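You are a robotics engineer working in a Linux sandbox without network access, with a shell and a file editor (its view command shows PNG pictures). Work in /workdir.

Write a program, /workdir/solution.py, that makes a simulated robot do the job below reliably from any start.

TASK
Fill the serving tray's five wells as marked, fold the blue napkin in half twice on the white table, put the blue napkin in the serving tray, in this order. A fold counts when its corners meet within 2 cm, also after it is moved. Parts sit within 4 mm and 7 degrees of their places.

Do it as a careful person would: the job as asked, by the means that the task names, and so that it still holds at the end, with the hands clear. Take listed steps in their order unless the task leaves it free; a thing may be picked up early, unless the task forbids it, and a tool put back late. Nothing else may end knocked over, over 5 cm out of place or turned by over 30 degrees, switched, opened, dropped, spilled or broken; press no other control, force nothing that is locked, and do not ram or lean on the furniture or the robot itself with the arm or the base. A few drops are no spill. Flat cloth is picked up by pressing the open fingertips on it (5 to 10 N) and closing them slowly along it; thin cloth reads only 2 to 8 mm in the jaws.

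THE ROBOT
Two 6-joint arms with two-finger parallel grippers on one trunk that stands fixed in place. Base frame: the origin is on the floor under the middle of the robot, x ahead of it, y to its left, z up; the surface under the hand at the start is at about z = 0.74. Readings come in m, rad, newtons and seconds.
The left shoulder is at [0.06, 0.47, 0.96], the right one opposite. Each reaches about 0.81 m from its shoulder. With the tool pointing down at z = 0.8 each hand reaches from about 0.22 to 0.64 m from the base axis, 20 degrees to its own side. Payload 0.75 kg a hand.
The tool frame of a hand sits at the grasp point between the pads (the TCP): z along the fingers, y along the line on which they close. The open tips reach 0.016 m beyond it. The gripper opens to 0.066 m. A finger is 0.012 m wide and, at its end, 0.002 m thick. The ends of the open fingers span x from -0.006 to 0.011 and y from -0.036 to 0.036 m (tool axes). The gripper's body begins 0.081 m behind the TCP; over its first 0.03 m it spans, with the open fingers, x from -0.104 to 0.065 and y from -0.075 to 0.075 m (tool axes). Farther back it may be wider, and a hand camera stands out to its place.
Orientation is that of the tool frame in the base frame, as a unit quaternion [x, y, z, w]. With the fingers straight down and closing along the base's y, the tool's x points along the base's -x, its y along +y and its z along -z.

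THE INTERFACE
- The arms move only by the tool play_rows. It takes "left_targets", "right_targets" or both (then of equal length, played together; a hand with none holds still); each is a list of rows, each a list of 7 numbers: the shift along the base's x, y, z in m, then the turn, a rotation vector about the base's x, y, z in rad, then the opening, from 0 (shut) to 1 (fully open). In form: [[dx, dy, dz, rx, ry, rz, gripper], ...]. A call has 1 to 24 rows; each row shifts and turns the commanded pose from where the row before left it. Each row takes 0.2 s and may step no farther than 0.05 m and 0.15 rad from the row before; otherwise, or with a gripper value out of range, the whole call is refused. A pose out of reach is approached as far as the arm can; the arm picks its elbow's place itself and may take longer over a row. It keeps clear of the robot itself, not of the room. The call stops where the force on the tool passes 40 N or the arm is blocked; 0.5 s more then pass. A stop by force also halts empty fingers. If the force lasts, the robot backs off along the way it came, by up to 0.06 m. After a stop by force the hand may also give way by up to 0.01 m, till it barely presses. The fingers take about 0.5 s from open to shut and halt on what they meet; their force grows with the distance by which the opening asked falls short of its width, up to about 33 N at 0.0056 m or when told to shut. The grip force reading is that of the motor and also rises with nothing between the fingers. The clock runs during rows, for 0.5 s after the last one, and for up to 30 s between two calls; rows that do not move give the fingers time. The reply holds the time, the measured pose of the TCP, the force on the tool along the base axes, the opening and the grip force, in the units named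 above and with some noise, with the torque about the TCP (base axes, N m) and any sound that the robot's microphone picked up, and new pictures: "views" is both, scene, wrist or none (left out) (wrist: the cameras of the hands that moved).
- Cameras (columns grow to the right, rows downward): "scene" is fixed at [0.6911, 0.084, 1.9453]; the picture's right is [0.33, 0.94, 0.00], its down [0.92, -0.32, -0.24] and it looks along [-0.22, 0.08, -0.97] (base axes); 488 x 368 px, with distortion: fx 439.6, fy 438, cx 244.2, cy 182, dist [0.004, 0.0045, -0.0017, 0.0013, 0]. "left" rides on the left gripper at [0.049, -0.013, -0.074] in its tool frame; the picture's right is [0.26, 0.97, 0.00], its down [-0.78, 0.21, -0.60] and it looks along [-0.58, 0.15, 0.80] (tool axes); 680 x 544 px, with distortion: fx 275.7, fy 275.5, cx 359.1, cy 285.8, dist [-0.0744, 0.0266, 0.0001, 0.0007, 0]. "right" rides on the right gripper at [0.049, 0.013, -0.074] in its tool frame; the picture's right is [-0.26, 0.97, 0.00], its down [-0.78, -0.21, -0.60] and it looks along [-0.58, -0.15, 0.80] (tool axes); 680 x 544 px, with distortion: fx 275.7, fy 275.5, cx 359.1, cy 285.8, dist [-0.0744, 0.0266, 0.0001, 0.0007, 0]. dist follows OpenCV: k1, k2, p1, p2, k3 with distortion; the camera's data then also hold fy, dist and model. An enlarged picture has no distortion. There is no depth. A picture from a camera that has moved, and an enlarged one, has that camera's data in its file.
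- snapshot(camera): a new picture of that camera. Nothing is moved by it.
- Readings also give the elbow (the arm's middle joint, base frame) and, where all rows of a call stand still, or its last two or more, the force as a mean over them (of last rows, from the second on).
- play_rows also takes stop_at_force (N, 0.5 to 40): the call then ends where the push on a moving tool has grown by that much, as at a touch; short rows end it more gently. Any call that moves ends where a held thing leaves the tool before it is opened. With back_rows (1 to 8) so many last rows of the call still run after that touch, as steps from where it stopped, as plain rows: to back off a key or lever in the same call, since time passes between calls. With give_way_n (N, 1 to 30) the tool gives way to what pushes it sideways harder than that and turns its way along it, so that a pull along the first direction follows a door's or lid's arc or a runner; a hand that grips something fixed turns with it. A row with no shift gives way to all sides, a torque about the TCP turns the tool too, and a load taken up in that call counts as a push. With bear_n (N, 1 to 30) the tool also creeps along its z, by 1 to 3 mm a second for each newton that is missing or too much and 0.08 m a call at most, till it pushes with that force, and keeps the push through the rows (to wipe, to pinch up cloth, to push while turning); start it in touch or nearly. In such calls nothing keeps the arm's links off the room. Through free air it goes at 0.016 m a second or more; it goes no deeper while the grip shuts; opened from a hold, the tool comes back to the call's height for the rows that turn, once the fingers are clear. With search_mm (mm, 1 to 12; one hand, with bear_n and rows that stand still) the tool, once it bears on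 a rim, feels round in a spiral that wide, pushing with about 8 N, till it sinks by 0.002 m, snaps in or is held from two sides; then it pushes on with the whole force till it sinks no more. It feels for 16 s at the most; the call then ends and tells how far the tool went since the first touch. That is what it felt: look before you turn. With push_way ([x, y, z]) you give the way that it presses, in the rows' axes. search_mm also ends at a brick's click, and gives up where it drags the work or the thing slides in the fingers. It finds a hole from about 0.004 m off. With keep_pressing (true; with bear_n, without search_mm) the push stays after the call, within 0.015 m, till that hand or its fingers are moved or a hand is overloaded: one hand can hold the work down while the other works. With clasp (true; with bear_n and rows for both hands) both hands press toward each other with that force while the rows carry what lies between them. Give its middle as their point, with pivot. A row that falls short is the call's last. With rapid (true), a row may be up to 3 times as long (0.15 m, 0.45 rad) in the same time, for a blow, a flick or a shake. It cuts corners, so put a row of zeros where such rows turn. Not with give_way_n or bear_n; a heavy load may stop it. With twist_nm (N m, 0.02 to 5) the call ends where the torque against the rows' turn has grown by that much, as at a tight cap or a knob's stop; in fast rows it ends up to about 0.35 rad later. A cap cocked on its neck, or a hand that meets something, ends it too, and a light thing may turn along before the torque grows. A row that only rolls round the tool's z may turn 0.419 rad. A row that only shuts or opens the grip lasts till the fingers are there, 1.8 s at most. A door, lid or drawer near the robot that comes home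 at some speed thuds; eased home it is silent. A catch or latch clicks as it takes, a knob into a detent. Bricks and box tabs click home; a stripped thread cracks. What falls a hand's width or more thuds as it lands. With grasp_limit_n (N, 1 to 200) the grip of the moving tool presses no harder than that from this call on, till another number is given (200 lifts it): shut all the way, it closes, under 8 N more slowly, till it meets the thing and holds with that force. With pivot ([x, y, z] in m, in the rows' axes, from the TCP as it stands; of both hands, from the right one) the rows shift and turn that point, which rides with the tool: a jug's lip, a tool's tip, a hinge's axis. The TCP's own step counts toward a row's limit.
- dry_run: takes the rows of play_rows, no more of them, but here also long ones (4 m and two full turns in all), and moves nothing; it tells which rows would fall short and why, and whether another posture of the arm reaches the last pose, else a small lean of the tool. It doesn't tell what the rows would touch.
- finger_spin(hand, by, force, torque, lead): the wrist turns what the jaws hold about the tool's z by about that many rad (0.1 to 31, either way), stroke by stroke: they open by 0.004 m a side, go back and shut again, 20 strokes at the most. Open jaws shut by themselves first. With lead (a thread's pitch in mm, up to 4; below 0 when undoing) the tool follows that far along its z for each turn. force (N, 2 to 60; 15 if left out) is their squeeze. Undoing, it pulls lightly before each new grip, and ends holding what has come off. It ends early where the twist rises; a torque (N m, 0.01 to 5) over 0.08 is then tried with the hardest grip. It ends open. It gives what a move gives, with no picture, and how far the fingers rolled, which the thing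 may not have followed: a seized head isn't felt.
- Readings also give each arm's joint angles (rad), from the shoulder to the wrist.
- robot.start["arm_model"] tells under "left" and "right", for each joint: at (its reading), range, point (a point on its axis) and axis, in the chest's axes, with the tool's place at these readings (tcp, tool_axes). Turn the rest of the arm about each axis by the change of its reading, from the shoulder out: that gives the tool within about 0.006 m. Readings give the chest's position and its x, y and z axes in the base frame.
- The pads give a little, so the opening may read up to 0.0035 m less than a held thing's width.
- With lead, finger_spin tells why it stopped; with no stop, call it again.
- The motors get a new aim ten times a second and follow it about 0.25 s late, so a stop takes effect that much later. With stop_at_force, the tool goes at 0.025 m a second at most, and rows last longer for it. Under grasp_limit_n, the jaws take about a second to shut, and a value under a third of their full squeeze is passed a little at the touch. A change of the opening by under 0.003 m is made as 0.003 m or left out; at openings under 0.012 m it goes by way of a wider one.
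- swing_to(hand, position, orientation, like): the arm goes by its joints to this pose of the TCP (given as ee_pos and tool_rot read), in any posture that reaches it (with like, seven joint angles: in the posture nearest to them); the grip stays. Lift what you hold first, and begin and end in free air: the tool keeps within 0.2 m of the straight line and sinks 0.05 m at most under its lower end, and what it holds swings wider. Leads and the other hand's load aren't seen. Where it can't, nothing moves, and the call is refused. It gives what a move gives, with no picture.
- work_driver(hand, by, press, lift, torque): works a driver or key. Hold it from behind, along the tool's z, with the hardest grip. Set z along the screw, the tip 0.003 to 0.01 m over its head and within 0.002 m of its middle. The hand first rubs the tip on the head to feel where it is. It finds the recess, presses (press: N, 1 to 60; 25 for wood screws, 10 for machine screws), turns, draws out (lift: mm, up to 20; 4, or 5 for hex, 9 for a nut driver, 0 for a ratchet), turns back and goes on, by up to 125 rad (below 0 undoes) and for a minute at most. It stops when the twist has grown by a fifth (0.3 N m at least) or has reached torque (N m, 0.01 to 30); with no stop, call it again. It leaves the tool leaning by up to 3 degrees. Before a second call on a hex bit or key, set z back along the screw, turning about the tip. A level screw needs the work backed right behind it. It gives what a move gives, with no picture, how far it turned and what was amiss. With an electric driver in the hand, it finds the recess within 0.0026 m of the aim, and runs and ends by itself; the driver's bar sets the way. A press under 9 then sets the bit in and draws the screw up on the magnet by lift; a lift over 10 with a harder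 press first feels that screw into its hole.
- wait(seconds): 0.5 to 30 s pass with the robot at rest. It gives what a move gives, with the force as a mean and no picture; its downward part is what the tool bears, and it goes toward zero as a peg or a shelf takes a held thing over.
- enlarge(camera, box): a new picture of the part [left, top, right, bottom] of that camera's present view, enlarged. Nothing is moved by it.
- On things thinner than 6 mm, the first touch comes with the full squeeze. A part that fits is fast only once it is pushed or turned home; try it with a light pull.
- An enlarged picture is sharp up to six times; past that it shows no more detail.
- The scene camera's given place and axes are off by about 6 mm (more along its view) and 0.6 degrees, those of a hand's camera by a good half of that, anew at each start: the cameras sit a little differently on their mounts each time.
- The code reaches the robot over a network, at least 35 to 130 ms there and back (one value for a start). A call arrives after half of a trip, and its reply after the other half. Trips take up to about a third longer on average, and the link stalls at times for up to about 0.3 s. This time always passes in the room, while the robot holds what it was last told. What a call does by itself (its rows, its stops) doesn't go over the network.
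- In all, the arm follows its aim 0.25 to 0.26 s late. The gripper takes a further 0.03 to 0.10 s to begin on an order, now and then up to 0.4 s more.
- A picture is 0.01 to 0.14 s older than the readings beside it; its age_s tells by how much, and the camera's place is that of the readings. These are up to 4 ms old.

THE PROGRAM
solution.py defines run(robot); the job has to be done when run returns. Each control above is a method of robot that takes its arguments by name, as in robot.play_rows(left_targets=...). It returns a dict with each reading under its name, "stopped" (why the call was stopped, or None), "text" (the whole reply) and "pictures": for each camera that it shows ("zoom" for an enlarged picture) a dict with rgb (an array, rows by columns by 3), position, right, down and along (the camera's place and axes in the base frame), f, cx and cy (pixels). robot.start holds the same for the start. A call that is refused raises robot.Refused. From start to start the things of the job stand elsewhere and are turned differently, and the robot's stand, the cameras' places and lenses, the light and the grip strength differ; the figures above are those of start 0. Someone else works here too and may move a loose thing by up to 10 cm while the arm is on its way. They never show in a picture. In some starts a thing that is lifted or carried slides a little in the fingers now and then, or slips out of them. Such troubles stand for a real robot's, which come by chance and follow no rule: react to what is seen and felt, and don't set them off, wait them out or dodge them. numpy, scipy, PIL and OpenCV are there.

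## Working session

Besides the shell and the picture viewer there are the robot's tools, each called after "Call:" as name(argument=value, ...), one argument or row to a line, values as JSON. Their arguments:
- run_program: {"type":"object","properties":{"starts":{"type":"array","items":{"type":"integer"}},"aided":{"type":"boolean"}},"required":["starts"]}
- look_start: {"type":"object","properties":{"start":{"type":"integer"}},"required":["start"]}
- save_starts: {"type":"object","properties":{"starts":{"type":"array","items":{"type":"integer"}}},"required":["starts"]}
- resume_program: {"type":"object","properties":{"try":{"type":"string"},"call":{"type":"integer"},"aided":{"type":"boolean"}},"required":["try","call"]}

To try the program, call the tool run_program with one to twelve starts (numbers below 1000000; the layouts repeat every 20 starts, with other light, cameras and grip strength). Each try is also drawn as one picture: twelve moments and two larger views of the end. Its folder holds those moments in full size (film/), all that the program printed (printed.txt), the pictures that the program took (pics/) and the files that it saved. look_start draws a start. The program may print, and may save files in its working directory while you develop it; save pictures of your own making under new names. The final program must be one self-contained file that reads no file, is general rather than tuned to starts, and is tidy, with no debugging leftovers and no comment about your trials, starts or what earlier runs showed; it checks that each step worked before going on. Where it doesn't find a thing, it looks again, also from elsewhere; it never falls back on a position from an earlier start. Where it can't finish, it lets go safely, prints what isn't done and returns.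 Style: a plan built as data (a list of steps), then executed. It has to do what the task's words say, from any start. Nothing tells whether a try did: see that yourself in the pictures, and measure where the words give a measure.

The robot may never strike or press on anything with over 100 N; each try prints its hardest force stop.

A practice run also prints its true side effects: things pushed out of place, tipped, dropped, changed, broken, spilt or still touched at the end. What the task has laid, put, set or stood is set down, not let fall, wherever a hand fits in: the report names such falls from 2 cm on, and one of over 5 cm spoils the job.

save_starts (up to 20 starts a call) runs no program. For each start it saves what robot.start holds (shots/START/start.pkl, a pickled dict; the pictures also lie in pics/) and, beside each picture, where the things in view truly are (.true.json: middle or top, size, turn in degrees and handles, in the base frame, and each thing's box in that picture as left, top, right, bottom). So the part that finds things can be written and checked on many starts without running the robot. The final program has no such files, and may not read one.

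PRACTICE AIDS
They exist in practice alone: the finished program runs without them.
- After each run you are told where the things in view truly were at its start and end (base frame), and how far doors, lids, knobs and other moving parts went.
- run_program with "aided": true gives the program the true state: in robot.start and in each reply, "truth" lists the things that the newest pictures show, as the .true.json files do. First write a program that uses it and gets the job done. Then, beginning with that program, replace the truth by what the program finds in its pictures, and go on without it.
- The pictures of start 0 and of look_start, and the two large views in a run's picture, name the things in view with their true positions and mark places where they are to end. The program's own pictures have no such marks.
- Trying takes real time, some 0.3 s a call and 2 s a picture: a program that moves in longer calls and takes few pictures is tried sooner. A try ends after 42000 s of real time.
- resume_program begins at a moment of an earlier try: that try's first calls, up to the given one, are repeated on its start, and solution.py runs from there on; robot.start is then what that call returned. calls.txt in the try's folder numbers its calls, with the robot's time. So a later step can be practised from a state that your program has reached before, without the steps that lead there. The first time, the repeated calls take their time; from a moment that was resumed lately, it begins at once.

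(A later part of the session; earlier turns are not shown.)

```bash
cd /workdir && ls src dev && wc -l src/*.py && cat src/a_geom.py
```

```text
dev:
base.py
build.sh
calls.py
col.py
e.py
e1.py
e10.py
e11.py
e12.py
e13.py
e14.py
e15.py
e2.py
e3.py
e3a.py
e3b.py
e4.py
e5.py
e6.py
e7.py
e8.py
e9.py
ear.py
ear2.py
errm.py
fake.py
fing.pkl
fing.py
fing2.py
fric.py
lag.py
lag2.py
layouts.txt
lib0.py
m_left0.png
m_left1.png
m_right0.png
m_right1.png
m_scene0.png
m_scene1.png
mont.py
nip.py
o0.png
o5.png
o9.png
offl.py
old_b_arm.py
old_cloth_see.py
optb.py
pic.py
pic2.py
play.pkl
rec.py
recpic.py
scoop.py
stiff.npy
sum.py
t.png
t1.py
t10.py
t11.py
t12.py
t13.py
t14.py
t15.py
t16.py
t17.py
t18.py
t19.py
t2.py
t20.py
t21.py
t22.py
t23.py
t24.py
t25.py
t26.py
t27.py
t28.py
t29.py
t3.py
t30.py
t31.py
t4.py
t5.py
t6.py
t7.py
t8.py
t9.py
t_a.png
t_b.png
tile.py
trayfits.pkl
traym.py
util.py

src:
a_geom.py
b_arm.py
c_cloth_see.py
d_tray_see.py
e_fill.py
z_dev.py
  249 src/a_geom.py
  426 src/b_arm.py
  139 src/c_cloth_see.py
  164 src/d_tray_see.py
  312 src/e_fill.py
   37 src/z_dev.py
 1327 total
"""Fills the serving tray's wells, folds the napkin twice and lays it in the tray."""
import re
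from collections import namedtuple

import cv2
import numpy as np
from scipy import ndimage
from scipy.optimize import least_squares
from scipy.spatial.transform import Rotation

HANDS = ("left", "right")
UP = np.array([0.0, 0.0, 1.0])
TABLE_Z = 0.74


# ---------------------------------------------------------------- geometry

def turn(vector):
    return Rotation.from_rotvec(vector).as_matrix()


def turn_vector(matrix):
    return Rotation.from_matrix(matrix[:3, :3]).as_rotvec()


def pose(position=(0, 0, 0), axes=None):
    result = np.eye(4)
    result[:3, 3] = position
    if axes is not None:
        result[:3, :3] = axes[:3, :3]
    return result


def inverse(frame):
    return pose(-frame[:3, :3].T @ frame[:3, 3], frame[:3, :3].T)


def apply(frame, points):
    return np.asarray(points, float) @ frame[:3, :3].T + frame[:3, 3]


def nudged(frame, step, pivot=None):
    """The frame shifted by step[:3] and turned by step[3:] about the pivot (default: its origin)."""
    pivot = frame[:3, 3] if pivot is None else pivot
    rotation = turn(step[3:6])
    return pose(pivot + step[:3] + rotation @ (frame[:3, 3] - pivot), rotation @ frame[:3, :3])


def gap(frame, other):
    """The step that takes the frame to the other one."""
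    return np.r_[other[:3, 3] - frame[:3, 3], turn_vector(other[:3, :3] @ frame[:3, :3].T)]


def unit(vectors):
    return vectors / (np.linalg.norm(vectors, axis=-1, keepdims=True) + 1e-12)


def heading(vector):
    return np.arctan2(vector[1], vector[0])


def level(angle):
    return np.array([np.cos(angle), np.sin(angle), 0.0])


def wrap(angle):
    return (angle + np.pi) % (2 * np.pi) - np.pi


def pointing_down(yaw, lean=0.0):
    """Tool axes with the hand camera facing along yaw and the fingers leaning that way."""
    return turn(UP * yaw) @ turn([0, -lean, 0]) @ np.diag([-1.0, 1.0, -1.0])


def grid(*axes):
    return np.stack(np.meshgrid(*axes, indexing="ij"), -1).reshape(-1, len(axes))


# ---------------------------------------------------------------- pictures

class View:
    """A picture together with its lens and the place of its camera."""

    def __init__(self, picture):
        self.rgb = np.asarray(picture["rgb"], np.float32)
        self.size = np.array(self.rgb.shape[1::-1])
        axes = np.stack([picture["right"], picture["down"], picture["along"]], 1)
        self.camera = pose(picture["position"], Rotation.from_matrix(axes).as_matrix())
        self.focal = np.array([picture["f"], picture.get("fy", picture["f"])])
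        self.middle = np.array([picture["cx"], picture["cy"]])
        self.dist = np.array(picture.get("dist", np.zeros(5)), float)
        self.hidden = np.zeros(self.rgb.shape[:2], np.uint8)
        self.white = np.percentile(self.rgb[::4, ::4, 1], 95)
        self._blurred = {}

    def project(self, points, camera=None):
        local = apply(inverse(self.camera if camera is None else camera), points)
        return self.pixels(local)

    def pixels(self, local):
        depth = np.maximum(local[..., 2], 0.3 * np.linalg.norm(local, axis=-1))
        x, y = local[..., 0] / depth, local[..., 1] / depth
        k1, k2, p1, p2, k3 = self.dist
        r = x * x + y * y
        gain = 1 + r * (k1 + r * (k2 + r * k3))
        bent = np.stack([x * gain + 2 * p1 * x * y + p2 * (r + 2 * x * x),
                         y * gain + p1 * (r + 2 * y * y) + 2 * p2 * x * y], -1)
        return bent * self.focal + self.middle

    def on_plane(self, pixels, height, camera=None):
        camera = self.camera if camera is None else camera
        flat = (np.asarray(pixels, float).reshape(-1, 1, 2) - self.middle) / self.focal
        flat = cv2.undistortPoints(flat, np.eye(3), self.dist).reshape(-1, 2)
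        rays = np.c_[flat, np.ones(len(flat))] @ camera[:3, :3].T
        return camera[:3, 3] + rays * ((height - camera[2, 3]) / rays[:, 2:])

    def sees(self, pixels, margin=3):
        inside = ((pixels > margin) & (pixels < self.size - 1 - margin)).all(-1)
        index = np.clip(pixels, 0, self.size - 1).astype(int)
        return inside & (self.hidden[index[..., 1], index[..., 0]] == 0)

    def colour(self, pixels, blur=0.7):
        if blur not in self._blurred:
            self._blurred[blur] = cv2.GaussianBlur(self.rgb, (0, 0), blur)
        return sample(self._blurred[blur], pixels)


def sample(image, pixels):
    """The image's values at these pixel positions, interpolated."""
    flat = np.asarray(pixels, np.float32).reshape(-1, 2)
    padded = np.pad(flat, ((0, -len(flat) % 1024 or 1024 * (len(flat) == 0)), (0, 0))).reshape(-1, 1024, 2)
    values = cv2.remap(image, padded, None, cv2.INTER_LINEAR, borderMode=cv2.BORDER_REPLICATE)
    return values.reshape(-1, *image.shape[2:])[:len(flat)].reshape(*np.shape(pixels)[:-1], *image.shape[2:])


class Edges:
    """Points on a thing's edges, each with its direction and its look.

    A look is the change of log colour from the edge's left to its right, then the least brightness of its lighter
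    side as a share of the picture's white.
    """

    def __init__(self, points=(), tangents=(), looks=()):
        self.points, self.tangents = np.reshape(points, (-1, 3)), np.reshape(tangents, (-1, 3))
        self.looks = np.reshape(looks, (-1, 4))

    def __len__(self):
        return len(self.points)

    def __add__(self, other):
        return Edges(np.r_[self.points, other.points], np.r_[self.tangents, other.tangents],
                     np.r_[self.looks, other.looks])

    def __getitem__(self, index):
        return Edges(self.points[index], self.tangents[index], self.looks[index])

    def moved(self, frame):
        return Edges(apply(frame, self.points), self.tangents @ frame[:3, :3].T, self.looks)

    @staticmethod
    def line(start, end, look, count):
        start, end = np.array(start, float), np.array(end, float)
        shares = (np.arange(count)[:, None] + 1) / (count + 1)
        return Edges(start + shares * (end - start), [unit(end - start)] * count, [look] * count)

    @staticmethod
    def circle(middle, radius, look, count):
        angles = np.arange(count) * 2 * np.pi / count
        radial = np.stack([np.cos(angles), np.sin(angles), 0 * angles], 1)
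        return Edges(middle + radius * radial, np.cross(UP, radial), [look] * count)

    def in_picture(self, view, camera):
        """Pixel positions, and the unit normals that point to each edge's right."""
        pixels = view.project(self.points, camera)
        along = unit(view.project(self.points + 1e-4 * self.tangents, camera) - pixels)
        return pixels, np.stack([-along[:, 1], along[:, 0]], 1)


def likeness(view, left, right, looks):
    """Near 1 where the colours left and right of an edge have the expected look, 0 or less where they don't."""
    seen, expected = np.log((right + 8) / (left + 8)), looks[..., :3]
    dot = np.einsum("...i,...i", seen, expected)
    power = (expected ** 2).sum(-1)
    astray = np.maximum(np.einsum("...i,...i", seen, seen) - dot ** 2 / power, 0) / power
    score = np.clip(dot / power, -0.3, 1.0) - 1.5 * np.minimum(np.sqrt(astray), 0.4) * (dot > 0)
    light = np.maximum(left[..., 1], right[..., 1]) >= looks[..., 3] * view.white
    return np.where(light, score, np.minimum(score, 0))


def locate_edges(view, edges, camera, radius):
    """Where each edge lies in the picture, sought along its normal; also which were in view and which were found."""
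    pixels, normals = edges.in_picture(view, camera)
    offsets = np.arange(-radius - 2, radius + 2.01, 0.5)
    colours = view.colour(pixels[:, None] + normals[:, None] * offsets[:, None])
    score = likeness(view, colours[:, :-8], colours[:, 8:], edges.looks[:, None])
    slope = np.maximum(((colours[:, 6:-2] - colours[:, 2:-6]) * unit(edges.looks[:, None, :3])).sum(-1), 0)
    offsets = offsets[4:-4]
    merit = np.maximum(score, 0) * np.sqrt(slope) * np.exp(-0.5 * (offsets / (radius + 1)) ** 2)
    best = merit.argmax(1)
    near = slope * (abs(offsets - offsets[best][:, None]) <= 2)
    weights = np.maximum(near - 0.6 * near.max(1, keepdims=True), 0) + 1e-9 * (offsets == offsets[best][:, None])
    shift = (weights * offsets).sum(1) / weights.sum(1)
    visible = view.sees(pixels + 3 * normals) & view.sees(pixels - 3 * normals)
    found = visible & (score[np.arange(len(best)), best] > 0.25) & (abs(shift) < radius - 0.25)
    return pixels + normals * shift[:, None], normals, visible, found


class Fit:
    """Parameters refined till a model's edges lie on those of a picture.

    edges_at(parameters) gives the edges and camera_at(parameters) the camera's pose among them. The parameters are
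    scaled so that each is expected to be about 1 or less, and are held toward zero by that much.
    """

    def __init__(self, view, edges_at, camera_at, guess, radii=(8, 5, 3, 3)):
        x = np.array(guess, float)
        for radius in radii:
            targets, normals, visible, found = locate_edges(view, edges_at(x), camera_at(x), radius)

            def misfit(y):
                return ((view.project(edges_at(y).points, camera_at(y)) - targets) * normals).sum(1)[found]

            errors = misfit(x)
            slopes = np.stack([(misfit(x + 1e-3 * row) - errors) * 1e3 for row in np.eye(len(x))], 1)
            for _ in range(4):
                weights = 1 / (1 + (errors / (0.25 * radius)) ** 2) / 1.5 ** 2
                normal = slopes.T @ (slopes * weights[:, None]) + np.eye(len(x))
                x -= np.linalg.solve(normal, slopes.T @ (weights * errors) + x)
                errors = misfit(x)
        self.x, self.covariance = x, np.linalg.inv(normal)
        self.count = int((abs(errors) < 1.2).sum())
        self.share = self.count / max(visible.sum(), 1)


def best_camera(view, edges, camera, pivot, steps, width):
    """Of the camera's poses after these steps about the pivot, the one under which the edges match best."""
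    edges = edges[view.sees(view.project(edges.points, camera), -20)]
    if len(edges) < 10:
        return camera
    edges = edges[::len(edges) // 200 + 1]
    _, normals = edges.in_picture(view, camera)
    scores = []
    for chunk in np.array_split(steps, len(steps) // 400 + 1):
        turns = Rotation.from_rotvec(chunk[:, 3:]).as_matrix()
        places = pivot + chunk[:, :3] + turns @ (camera[:3, 3] - pivot)
        pixels = view.pixels((edges.points - places[:, None]) @ (turns @ camera[:3, :3]))
        left, right = (view.colour(pixels + side * width * normals, width / 2) for side in (-1, 1))
        scores.append((likeness(view, left, right, edges.looks) * view.sees(pixels)).sum(1))
    return nudged(camera, steps[np.concatenate(scores).argmax()], pivot)
```

```bash
cd /workdir && cat src/b_arm.py
```

```text
# ---------------------------------------------------------------- the arms

FULL_OPENING = 0.066
TIP = np.array([0.0035, 0.0, 0.016])
FINGER_OUTLINE = np.array([[0.01593, 0.01748, -0.02], [0.00856, 0.0005, 0.01757],
                           [-0.00134, 0.00007, 0.01647], [-0.02433, 0.00638, -0.048]])
FINGER_LOOK = (1.0, 0.9, 0.9, 0.0)
MOVING_JOINTS = [0, 1, 3, 4, 5, 6]
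LONGEST_SPAN = 0.586


class Trouble(Exception):
    """A step did not work out."""


def finger_outlines(width):
    return [(FINGER_OUTLINE + [0, width / 2, 0]) * [1, side, 1] for side in (-1, 1)]


def finger_edges(width):
    edges = Edges()
    for outline in finger_outlines(width):
        for index, count in enumerate((14, 5, 20)):
            ends = outline[index:index + 2]
            edges += Edges.line(*(ends if outline[0, 1] > 0 else ends[::-1]), FINGER_LOOK, count)
    return edges


class Arm:
    """One arm: its kinematics, and what the pictures have shown of how its tool truly lies.

    The error of the readings is put down to offsets of the six joints, of the tool on the wrist, and of the whole arm
    in the scene camera's frame. Each fitted hand picture refines these offsets.
    """

    SPREAD = np.r_[0.012, 0.012, 0.015, 0.03, 0.025, 0.04, [0.001] * 3, 0.004, 0.004, 0.01, 0.015, 0.015, 0.002, 0.012]
    UNEXPLAINED = np.r_[[0.001] * 3, [0.003] * 3]

    def __init__(self, name, start):
        self.name, self.hand = name, 1 if name == "right" else -1
        model = start["arm_model"][name]
        chest = pose(start["chest position"], np.array(start["chest axes"]).T)
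        self.joint_points = apply(chest, np.array(model["point"])[MOVING_JOINTS])
        self.joint_axes = unit(np.array(model["axis"])[MOVING_JOINTS] @ chest[:3, :3].T)
        self.rest_angles = np.array(model["at"])[MOVING_JOINTS]
        self.limits = np.array(model["range"])[MOVING_JOINTS]
        self.rest_tool = chest @ pose(model["tcp"], Rotation.from_matrix(np.array(model["tool_axes"]).T).as_matrix())
        self.shoulder = self.joint_points[1]
        self.wrist = apply(inverse(self.rest_tool), self.joint_points[4])
        self.offsets = np.zeros(len(self.SPREAD))
        self.covariance = np.diag(self.SPREAD ** 2)
        self.extra = np.zeros(6)
        self.read(start)
        self.senses = np.zeros(6)
        self.restart(self.reading)
        self.opening = min(self.width, FULL_OPENING)
        self.mount = inverse(self.reading) @ View(start["pictures"][name]).camera
        self.mount_share = 0.5

    def read(self, reply):
        name = self.name
        self.reading = pose(reply[name + "_ee_pos"], Rotation.from_quat(reply[name + "_tool_rot"]).as_matrix())
        self.angles = np.array(reply[name + "_joint angles"])[MOVING_JOINTS]
        self.width = reply[name + "_width"]
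        self.force = np.array(reply.get(name + "_mean force", reply[name + "_contact_force"]))
        self.torque = np.array(reply[name + "_wrist_torque"])

    def restart(self, command):
        """Takes note that the robot holds this command and has come to rest."""
        self.command, self.aim, self.trim = command, self.reading, np.zeros(6)

    def correct(self):
        """Takes what the arm has fallen short of its aim as something to make up for in the next short moves."""
        self.trim, self.aim = self.trim + gap(self.reading, self.aim), self.reading

    def lead(self, angles):
        """How far the command has to be ahead of the reading to make up for weight and for the joints' friction."""
        tool, slopes = self.kinematics(angles)
        lever = -slopes[2] - np.cross(slopes[3:].T, tool[:3, :3] @ self.wrist)[:, 2]
        sag = [0, 3.02 * lever[1] - 0.23, 0.98 * lever[2] + 0.21, 0, 0.04 - 2.24 * slopes[2, 4], 0]
        slack = np.array([0.25, 0.03 + 1.46 * lever[1], 0.47, 0.12, 0.08, 0.32])
        return slopes @ np.radians(0.9 * slack * self.senses - sag)

    def rows(self, plan, plain):
        """The rows of play_rows for a list of readings with their openings, and the command after each of them.

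        Plain rows keep the lead as it is. A row that moves the fingers gets a small shift, or it would wait for them.
        """
        rows, commands, aim, angles, opening = [], [self.command], self.aim, self.angles_for(self.aim), self.opening
        for reading, width in plan:
            if plain:
                command = nudged(reading, gap(self.aim, self.command))
            else:
                before, angles = angles, self.angles_for(reading)
                self.senses = np.clip(self.senses + wrap(angles - before) / 0.001, -1, 1)
                self.trim *= np.exp(-np.linalg.norm(gap(aim, reading)[:3]) / 0.1)
                command = nudged(reading, self.lead(angles) + self.trim)
            step = gap(commands[-1], command)
            if len(plan) > 2 and width != opening and np.linalg.norm(step[:2]) < 0.00095:
                step[:2] += unit(reading[:2, 0]) * np.copysign(0.001, step[:2] @ reading[:2, 0])
            step /= max(1.0, np.linalg.norm(step[:3]) / 0.0495, np.linalg.norm(step[3:]) / 0.148)
            rows.append([*step.tolist(), float(np.clip(width / FULL_OPENING, 0, 1))])
            commands.append(nudged(commands[-1], step))
            aim, opening = reading, width
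        return rows, commands[1:]

    def kinematics(self, angles):
        """The tool's pose at these joint angles, and how it moves with each of them."""
        frame, axes, points = np.eye(4), [], []
        for axis, point, change in zip(self.joint_axes, self.joint_points, angles - self.rest_angles):
            axes.append(frame[:3, :3] @ axis)
            points.append(apply(frame, point))
            rotation = cv2.Rodrigues(axis * change)[0]
            frame = frame @ pose(point - rotation @ point, rotation)
        tool = frame @ self.rest_tool
        return tool, np.r_[np.cross(axes, tool[:3, 3] - points).T, np.transpose(axes)]

    def angles_for(self, tool, wrist=None):
        """The joint angles that give this pose, with the elbow up and the wrist bent down (1), up (-1) or as it is."""
        reach = apply(tool, self.wrist) - self.shoulder
        rest_reach = self.joint_points[4] - self.shoulder
        swing = wrap(heading(reach) - heading(rest_reach)) * self.joint_axes[0, 2]
        angles = np.r_[self.rest_angles[0] + swing, 0.3, 1.6, 0.0, 1.2, 0.0]
        angles[5] = turn_vector(tool[:3, :3] @ self.kinematics(angles)[0][:3, :3].T) @ self.kinematics(angles)[1][3:, 5]
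        for _ in range(14):
            reached, slopes = self.kinematics(angles)
            step = np.linalg.solve(slopes.T @ slopes + 1e-5 * np.eye(6), slopes.T @ gap(reached, tool))
            angles = angles + step / max(1.0, 2.5 * abs(step).max())
            if abs(step).max() < 2e-4:
                break
        if angles[4] * (wrist or self.angles[4]) < 0:
            angles[3:] = angles[3:] * [1, -1, 1] + [np.pi, 0, np.pi]
        return np.r_[angles[:3], wrap(angles[3:])]

    def bring(self, angles, joints, point, target):
        """Changes these three of the angles till the point, given in the tool's frame, is at the target."""
        for _ in range(5):
            tool, slopes = self.kinematics(angles)
            moves = slopes[:3, joints] + np.cross(slopes[3:, joints].T, tool[:3, :3] @ point).T
            angles[joints] += np.linalg.solve(moves.T @ moves + 1e-5 * np.eye(3), moves.T @ (target - apply(tool, point)))
        return self.kinematics(angles)[0]

    def wrist_way(self, angles, wrist_angles, tips):
        """Readings that take the fingertips through these points while the wrist's joints turn evenly to these angles."""
        angles, way = angles.copy(), []
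        for tip, wrist in zip(tips, np.linspace(angles[3:], wrist_angles, len(tips) + 1)[1:]):
            angles[3:] = wrist
            way.append(self.bring(angles, [0, 1, 2], TIP, tip))
        return way

    def span(self, tool):
        """How far the arm is stretched; a wrist below the shoulder counts for more, as the shoulder nears its stop."""
        reach = apply(tool, self.wrist) - self.shoulder - self.shift
        return np.linalg.norm(reach) + 0.28 * max(0.0, -reach[2])

    @property
    def shift(self):
        """Where the base's origin lies by the scene camera's reckoning."""
        return self.offsets[12:15]

    def bearing(self, point):
        return heading(point - self.shoulder)

    def reaches(self, tool, spare=0.0):
        if self.span(tool) > LONGEST_SPAN - spare:
            return False
        angles = self.angles_for(tool)
        return bool((angles > self.limits[:, 0] + 0.12).all() and (angles < self.limits[:, 1] - 0.12).all())

    def leaning(self, tool, axis=None, spare=0.0):
        """This pose, leant about the fingertips (and about the axis, if given) just enough to be in reach."""
        tip = apply(tool, TIP)
        axis = np.cross(UP, level(self.bearing(tip))) if axis is None else axis
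        options = [nudged(tool, np.r_[0, 0, 0, axis * angle * way], tip)
                   for angle in np.arange(0, 1.0, 0.01) for way in (1, -1)]
        fitting = [option for option in options if self.span(option) <= LONGEST_SPAN - spare]
        return fitting[0] if fitting else min(options, key=self.span)

    def effects(self, reading, angles):
        """How each of the offsets shifts and turns the tool."""
        axes = np.kron(np.eye(2), reading[:3, :3])
        about_up = np.r_[np.cross(UP, reading[:3, 3] - [0.5, 0.1, 0]), UP]
        return np.c_[self.kinematics(angles)[1], axes, np.eye(6)[:, :3], about_up]

    @property
    def tool(self):
        """Where the tool truly is."""
        return nudged(self.reading, self.effects(self.reading, self.angles) @ self.offsets + self.extra)

    @property
    def aim_tool(self):
        """Where the tool would truly be, had it reached its aim."""
        return nudged(self.tool, gap(self.reading, self.aim))

    def reading_for(self, tool, wrist=None):
        """The reading at which the tool truly has this pose."""
        error = self.effects(tool, self.angles_for(tool, wrist)) @ self.offsets + self.extra
        return nudged(tool, -error)

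    def find_mount(self, view):
        """Finds where the hand camera sits on the tool from the outline of the fingers."""
        edges = finger_edges(self.width)
        across, along = np.arange(-0.010, 0.0101, 0.0014), np.arange(-0.018, 0.0181, 0.003)
        shifts = grid(across, across, along) @ self.mount[:3, :3].T
        rough = best_camera(view, edges, self.mount, np.zeros(3), np.c_[shifts, 0 * shifts], 4)
        spread = np.r_[[0.006] * 3, [0.005] * 3]
        fit = Fit(view, lambda x: edges, lambda x: nudged(self.mount, x * spread), gap(self.mount, rough) / spread)
        if fit.share > self.mount_share and fit.count > 40:
            self.mount, self.mount_share = nudged(self.mount, fit.x * spread), fit.share

    def view(self, picture):
        """A hand picture with the camera's true pose as far as known, and the fingers marked as hiding the rest."""
        view = View(picture)
        if self.mount_share < 0.75 and self.width > 0.06:
            self.find_mount(view)
        view.camera = self.tool @ self.mount
        for back, tip, far_tip, root in finger_outlines(self.width):
            outline = np.r_[np.linspace(tip + 1.8 * (back - tip), tip, 8),
                            np.linspace(far_tip, far_tip + 1.3 * (root - far_tip), 8)]
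            pixels = view.project(outline, self.mount)
            border = view.size[0] * (tip[1] > 0)
            rest = [[pixels[-1, 0], 2 * view.size[1]], [border, 2 * view.size[1]], [border, pixels[0, 1]]]
            cv2.fillPoly(view.hidden, [np.r_[pixels, rest].astype(np.int32)], 1)
        view.hidden = cv2.dilate(view.hidden, np.ones((5, 5)))
        return view

    def take_bearings(self, view, edges_from, loose=0.0, least=50):
        """Refines the offsets from known edges in a hand picture; edges_from(eye) gives those seen from there.

        The thing with these edges may have slid by about the distance loose. Returns how it has moved, or None if
        the edges are not found.
        """
        effects = self.effects(self.reading, self.angles)
        root = np.linalg.cholesky(self.covariance)
        expected = effects @ self.offsets
        tool = nudged(self.reading, expected)
        slides = loose * np.eye(6)[:, [0, 1, 5]] * [1, 1, 3]
        steps = np.c_[effects @ root, np.diag(self.UNEXPLAINED), slides]
        camera, guess = tool @ self.mount, np.zeros(steps.shape[1])
        edges = edges_from(camera[:3, 3])
        doubt = np.linalg.norm(steps, axis=1)
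        rough = camera
        if doubt[3:].max() > 0.02 or doubt[:3].max() > 0.006:
            shifts, turns = np.arange(-0.036, 0.0361, 0.006), np.arange(-0.12, 0.121, 0.03)
            rough = best_camera(view, edges, camera, tool[:3, 3], grid(shifts, shifts, [0], [0], [0], turns), 5)
        if doubt[3:].max() > 0.012 or doubt[:3].max() > 0.003:
            shifts, turns = np.array([-0.005, 0, 0.005]), np.arange(-0.03, 0.031, 0.015)
            rough = best_camera(view, edges, rough, tool[:3, 3], grid(shifts, shifts, shifts, turns, turns, turns), 3)
            guess = np.linalg.pinv(steps) @ gap(tool, rough @ inverse(self.mount))
        fit = Fit(view, lambda x: edges, lambda x: nudged(self.reading, expected + steps @ x) @ self.mount, guess)
        note("bearings", self.name, fit.count, round(fit.share, 2), round(np.linalg.norm(fit.x), 1), 1e3 * (steps @ fit.x), 1e3 * fit.x[-3:] * loose)
        if fit.count < least or fit.share < (0.4 if np.linalg.norm(fit.x) < 1.5 else 0.55) or np.linalg.norm(fit.x) > 6:
            return None
        size = len(self.offsets)
        self.offsets = self.offsets + root @ fit.x[:size]
        self.covariance = root @ fit.covariance[:size, :size] @ root.T + np.diag((0.01 * self.SPREAD) ** 2)
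        self.extra = self.UNEXPLAINED * fit.x[size:size + 6]
        view.camera = self.tool @ self.mount
        return nudged(np.eye(4), -slides @ fit.x[-3:], self.tool[:3, 3])


def between(start, end, share):
    return nudged(start, share * gap(start, end))


def straight(start, end, step):
    """Poses from after start up to end, no farther apart than step."""
    way = gap(start, end)
    count = int(max(1, np.ceil(np.linalg.norm(way[:3]) / step), np.ceil(np.linalg.norm(way[3:]) / 0.14)))
    return [nudged(start, way * (index + 1) / count) for index in range(count)]


def raised(tool, height):
    return pose(tool[:3, 3] + UP * height, tool)


def tip_at(point, axes):
    """The tool pose that puts the middle between the fingertips at this point."""
    return pose(point - axes[:3, :3] @ TIP, axes)


class Body:
    """The robot: moves its arms to true poses and takes its pictures."""

    def __init__(self, robot):
        self.robot = robot
        self.arms = {name: Arm(name, robot.start) for name in HANDS}
        self.left, self.right = self.arms["left"], self.arms["right"]
        self.overview = View(robot.start["pictures"]["scene"])
        self.scene_shift = np.zeros(3)
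        self.pictures = {}
        for arm in self.arms.values():
            arm.view(robot.start["pictures"][arm.name])

    def play(self, ways, openings=None, **options):
        """Plays a list of readings for each arm, a row each; returns why the arms stopped early, if they did.

        An arm's opening is one number, reached gradually, or a list with one for each row. Where an arm falls a
        little short of a row, the remaining rows are played all the same.
        """
        count = max(len(way) for way in ways.values())
        plans = {}
        for arm, way in ways.items():
            opening = (openings or {}).get(arm, arm.opening)
            widths = opening if np.ndim(opening) else np.linspace(arm.opening, opening, count + 1)[1:]
            plans[arm] = list(zip(way + way[-1:] * (count - len(way)), widths))
        done = 0
        while done < count:
            last = min(done + 24, count)
            parts = {arm: arm.rows(plan[done:last], "bear_n" in options) for arm, plan in plans.items()}
            reply = self.robot.play_rows(**{arm.name + "_targets": rows for arm, (rows, _) in parts.items()},
                                         **{key: options[key] for key in options if last == count or key != "views"})
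            short = re.search(r"out of reach.*?row (\d+)", reply["text"])
            played = int(short.group(1)) if short else last - done
            done += played
            self.pictures = reply["pictures"]
            for arm in self.arms.values():
                arm.read(reply)
            for arm, plan in plans.items():
                (arm.aim, arm.opening), arm.command = plan[done - 1], parts[arm][1][played - 1]
            trace(self, reply, plans)
            astray = max(np.linalg.norm(gap(arm.reading, arm.aim)[:3]) for arm in plans)
            for arm in plans:
                if reply["stopped"] or "bear_n" in options or f"{arm.name} hand out of" in reply["text"]:
                    arm.restart(arm.reading)
            if reply["stopped"]:
                return reply["stopped"]
            if short and astray > 0.04:
                raise Trouble("a pose is out of the arm's reach")
        return None

    def route(self, arm, tools, step):
        """Readings that lead through these true poses; a wide turn goes the way round that the wrist allows."""
        way = [arm.aim]
        for tool in tools:
            ends = way[-1], arm.reading_for(tool)
            angles = [arm.angles_for(end) for end in ends]
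            stages = int(abs(angles[1][5] - angles[0][5]) // 1.8) * 2
            for share in np.arange(1, stages) / max(stages, 1):
                turned = arm.kinematics(angles[0] + share * (angles[1] - angles[0]))[0]
                way += straight(way[-1], pose(between(*ends, share)[:3, 3], turned), step)
            way += straight(way[-1], ends[1], step)
        return way[1:]

    def move(self, goals, openings=None, step=0.04, rest=0, **options):
        """Moves each arm through its true pose or list of them; the arms start together."""
        ways = {arm: self.route(arm, goal if isinstance(goal, list) else [goal], step) for arm, goal in goals.items()}
        return self.play({arm: way + way[-1:] * rest for arm, way in ways.items()}, openings, **options)

    def swing(self, arm, reading, wrist):
        """Goes by the joints to a reading, with the wrist bent down (1) or up (-1)."""
        angles = arm.angles_for(reading, wrist)
        arm.senses = np.clip(arm.senses + (angles - arm.angles) / 0.001, -1, 1)
        command = nudged(reading, arm.lead(angles))
        reply = self.robot.swing_to(hand=arm.name, position=command[:3, 3].tolist(),
                                    orientation=Rotation.from_matrix(command[:3, :3]).as_quat().tolist(),
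                                    like=np.insert(angles, 2, 0.0).tolist())
        self.pictures = {}
        arm.read(reply)
        arm.aim = reading
        trace(self, reply, [arm])
        arm.restart(arm.reading if reply["stopped"] else command)
        if reply["stopped"] or arm.angles[4] * wrist < 0:
            raise Trouble("the wrist did not turn over")

    def bend(self, arm, tool, wrist, **options):
        """Goes to a true pose with the wrist bent the other way, by rows that lead through the straight wrist."""
        ends = arm.angles_for(arm.aim), arm.angles_for(arm.reading_for(tool, wrist), wrist)
        poses = [arm.kinematics(ends[0] + share * (ends[1] - ends[0]))[0] for share in np.linspace(0, 1, 41)]
        lengths = np.array([gap(*pair) for pair in zip(poses, poses[1:])]).reshape(-1, 2, 3)
        count = int(np.ceil(40 * (np.linalg.norm(lengths, axis=2) / [0.025, 0.12]).max()))
        way = [arm.kinematics(ends[0] + share * (ends[1] - ends[0]))[0] for share in np.linspace(0, 1, count + 1)[1:]]
        self.play({arm: way + way[-1:]}, **options)
        note("bend", np.degrees(ends[0]), np.degrees(ends[1]), np.degrees(arm.angles), count)
        return arm.angles[4] * wrist > 0

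    def grip(self, openings, rows=1, **options):
        return self.play({arm: [arm.aim] * rows for arm in openings}, openings, **options)

    def travel(self, goals, openings=None, **options):
        """Moves through free air and notes how far each arm fell short."""
        stopped = self.move(goals, openings, rest=1, **options)
        if stopped:
            raise Trouble(f"an arm was stopped on its way ({stopped})")
        for arm in goals:
            arm.correct()

    def ease(self, arm, point, target, step=0.006, **options):
        """Brings a point of the tool's frame to a target near by, with the shoulder's lift and the wrist alone.

        The tool tilts a little, but no stiff joint has to turn back against its friction.
        """
        angles, start, shift = arm.angles_for(arm.aim), apply(arm.aim, point), target - apply(arm.aim_tool, point)
        shares = np.linspace(0, 1, int(np.linalg.norm(shift) / step) + 2)[1:]
        way = [arm.bring(angles, [1, 3, 4], point, start + share * shift) for share in shares]
        stopped = self.play({arm: way + way[-1:]}, **options)
        arm.correct()
        return stopped

    def settle(self, goals, within=0.0015, tries=3):
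        """Brings the arms to their true poses despite the joints' friction."""
        for _ in range(tries):
            self.travel(goals)
            goals = {arm: goal for arm, goal in goals.items() if np.linalg.norm(gap(arm.tool, goal)[:3]) > within}
            if not goals:
                break

    def hand_view(self, arm):
        """What the hand camera shows now."""
        if arm.name not in self.pictures:
            self.pictures.update(self.robot.snapshot(camera=arm.name)["pictures"])
        return arm.view(self.pictures[arm.name])

    def scene_view(self, points=None):
        """A new picture from the scene camera, enlarged round the points if there are any."""
        if points is None:
            view = View(self.robot.snapshot(camera="scene")["pictures"]["scene"])
        else:
            pixels = self.overview.project(points)
            low = np.clip(pixels.min(0), 0, self.overview.size - 20)
            high = np.clip(pixels.max(0), low + 20, self.overview.size)
            view = View(self.robot.enlarge(camera="scene", box=[int(v) for v in (*low, *high)])["pictures"]["zoom"])
        view.camera[:3, 3] += self.scene_shift
        return view
```

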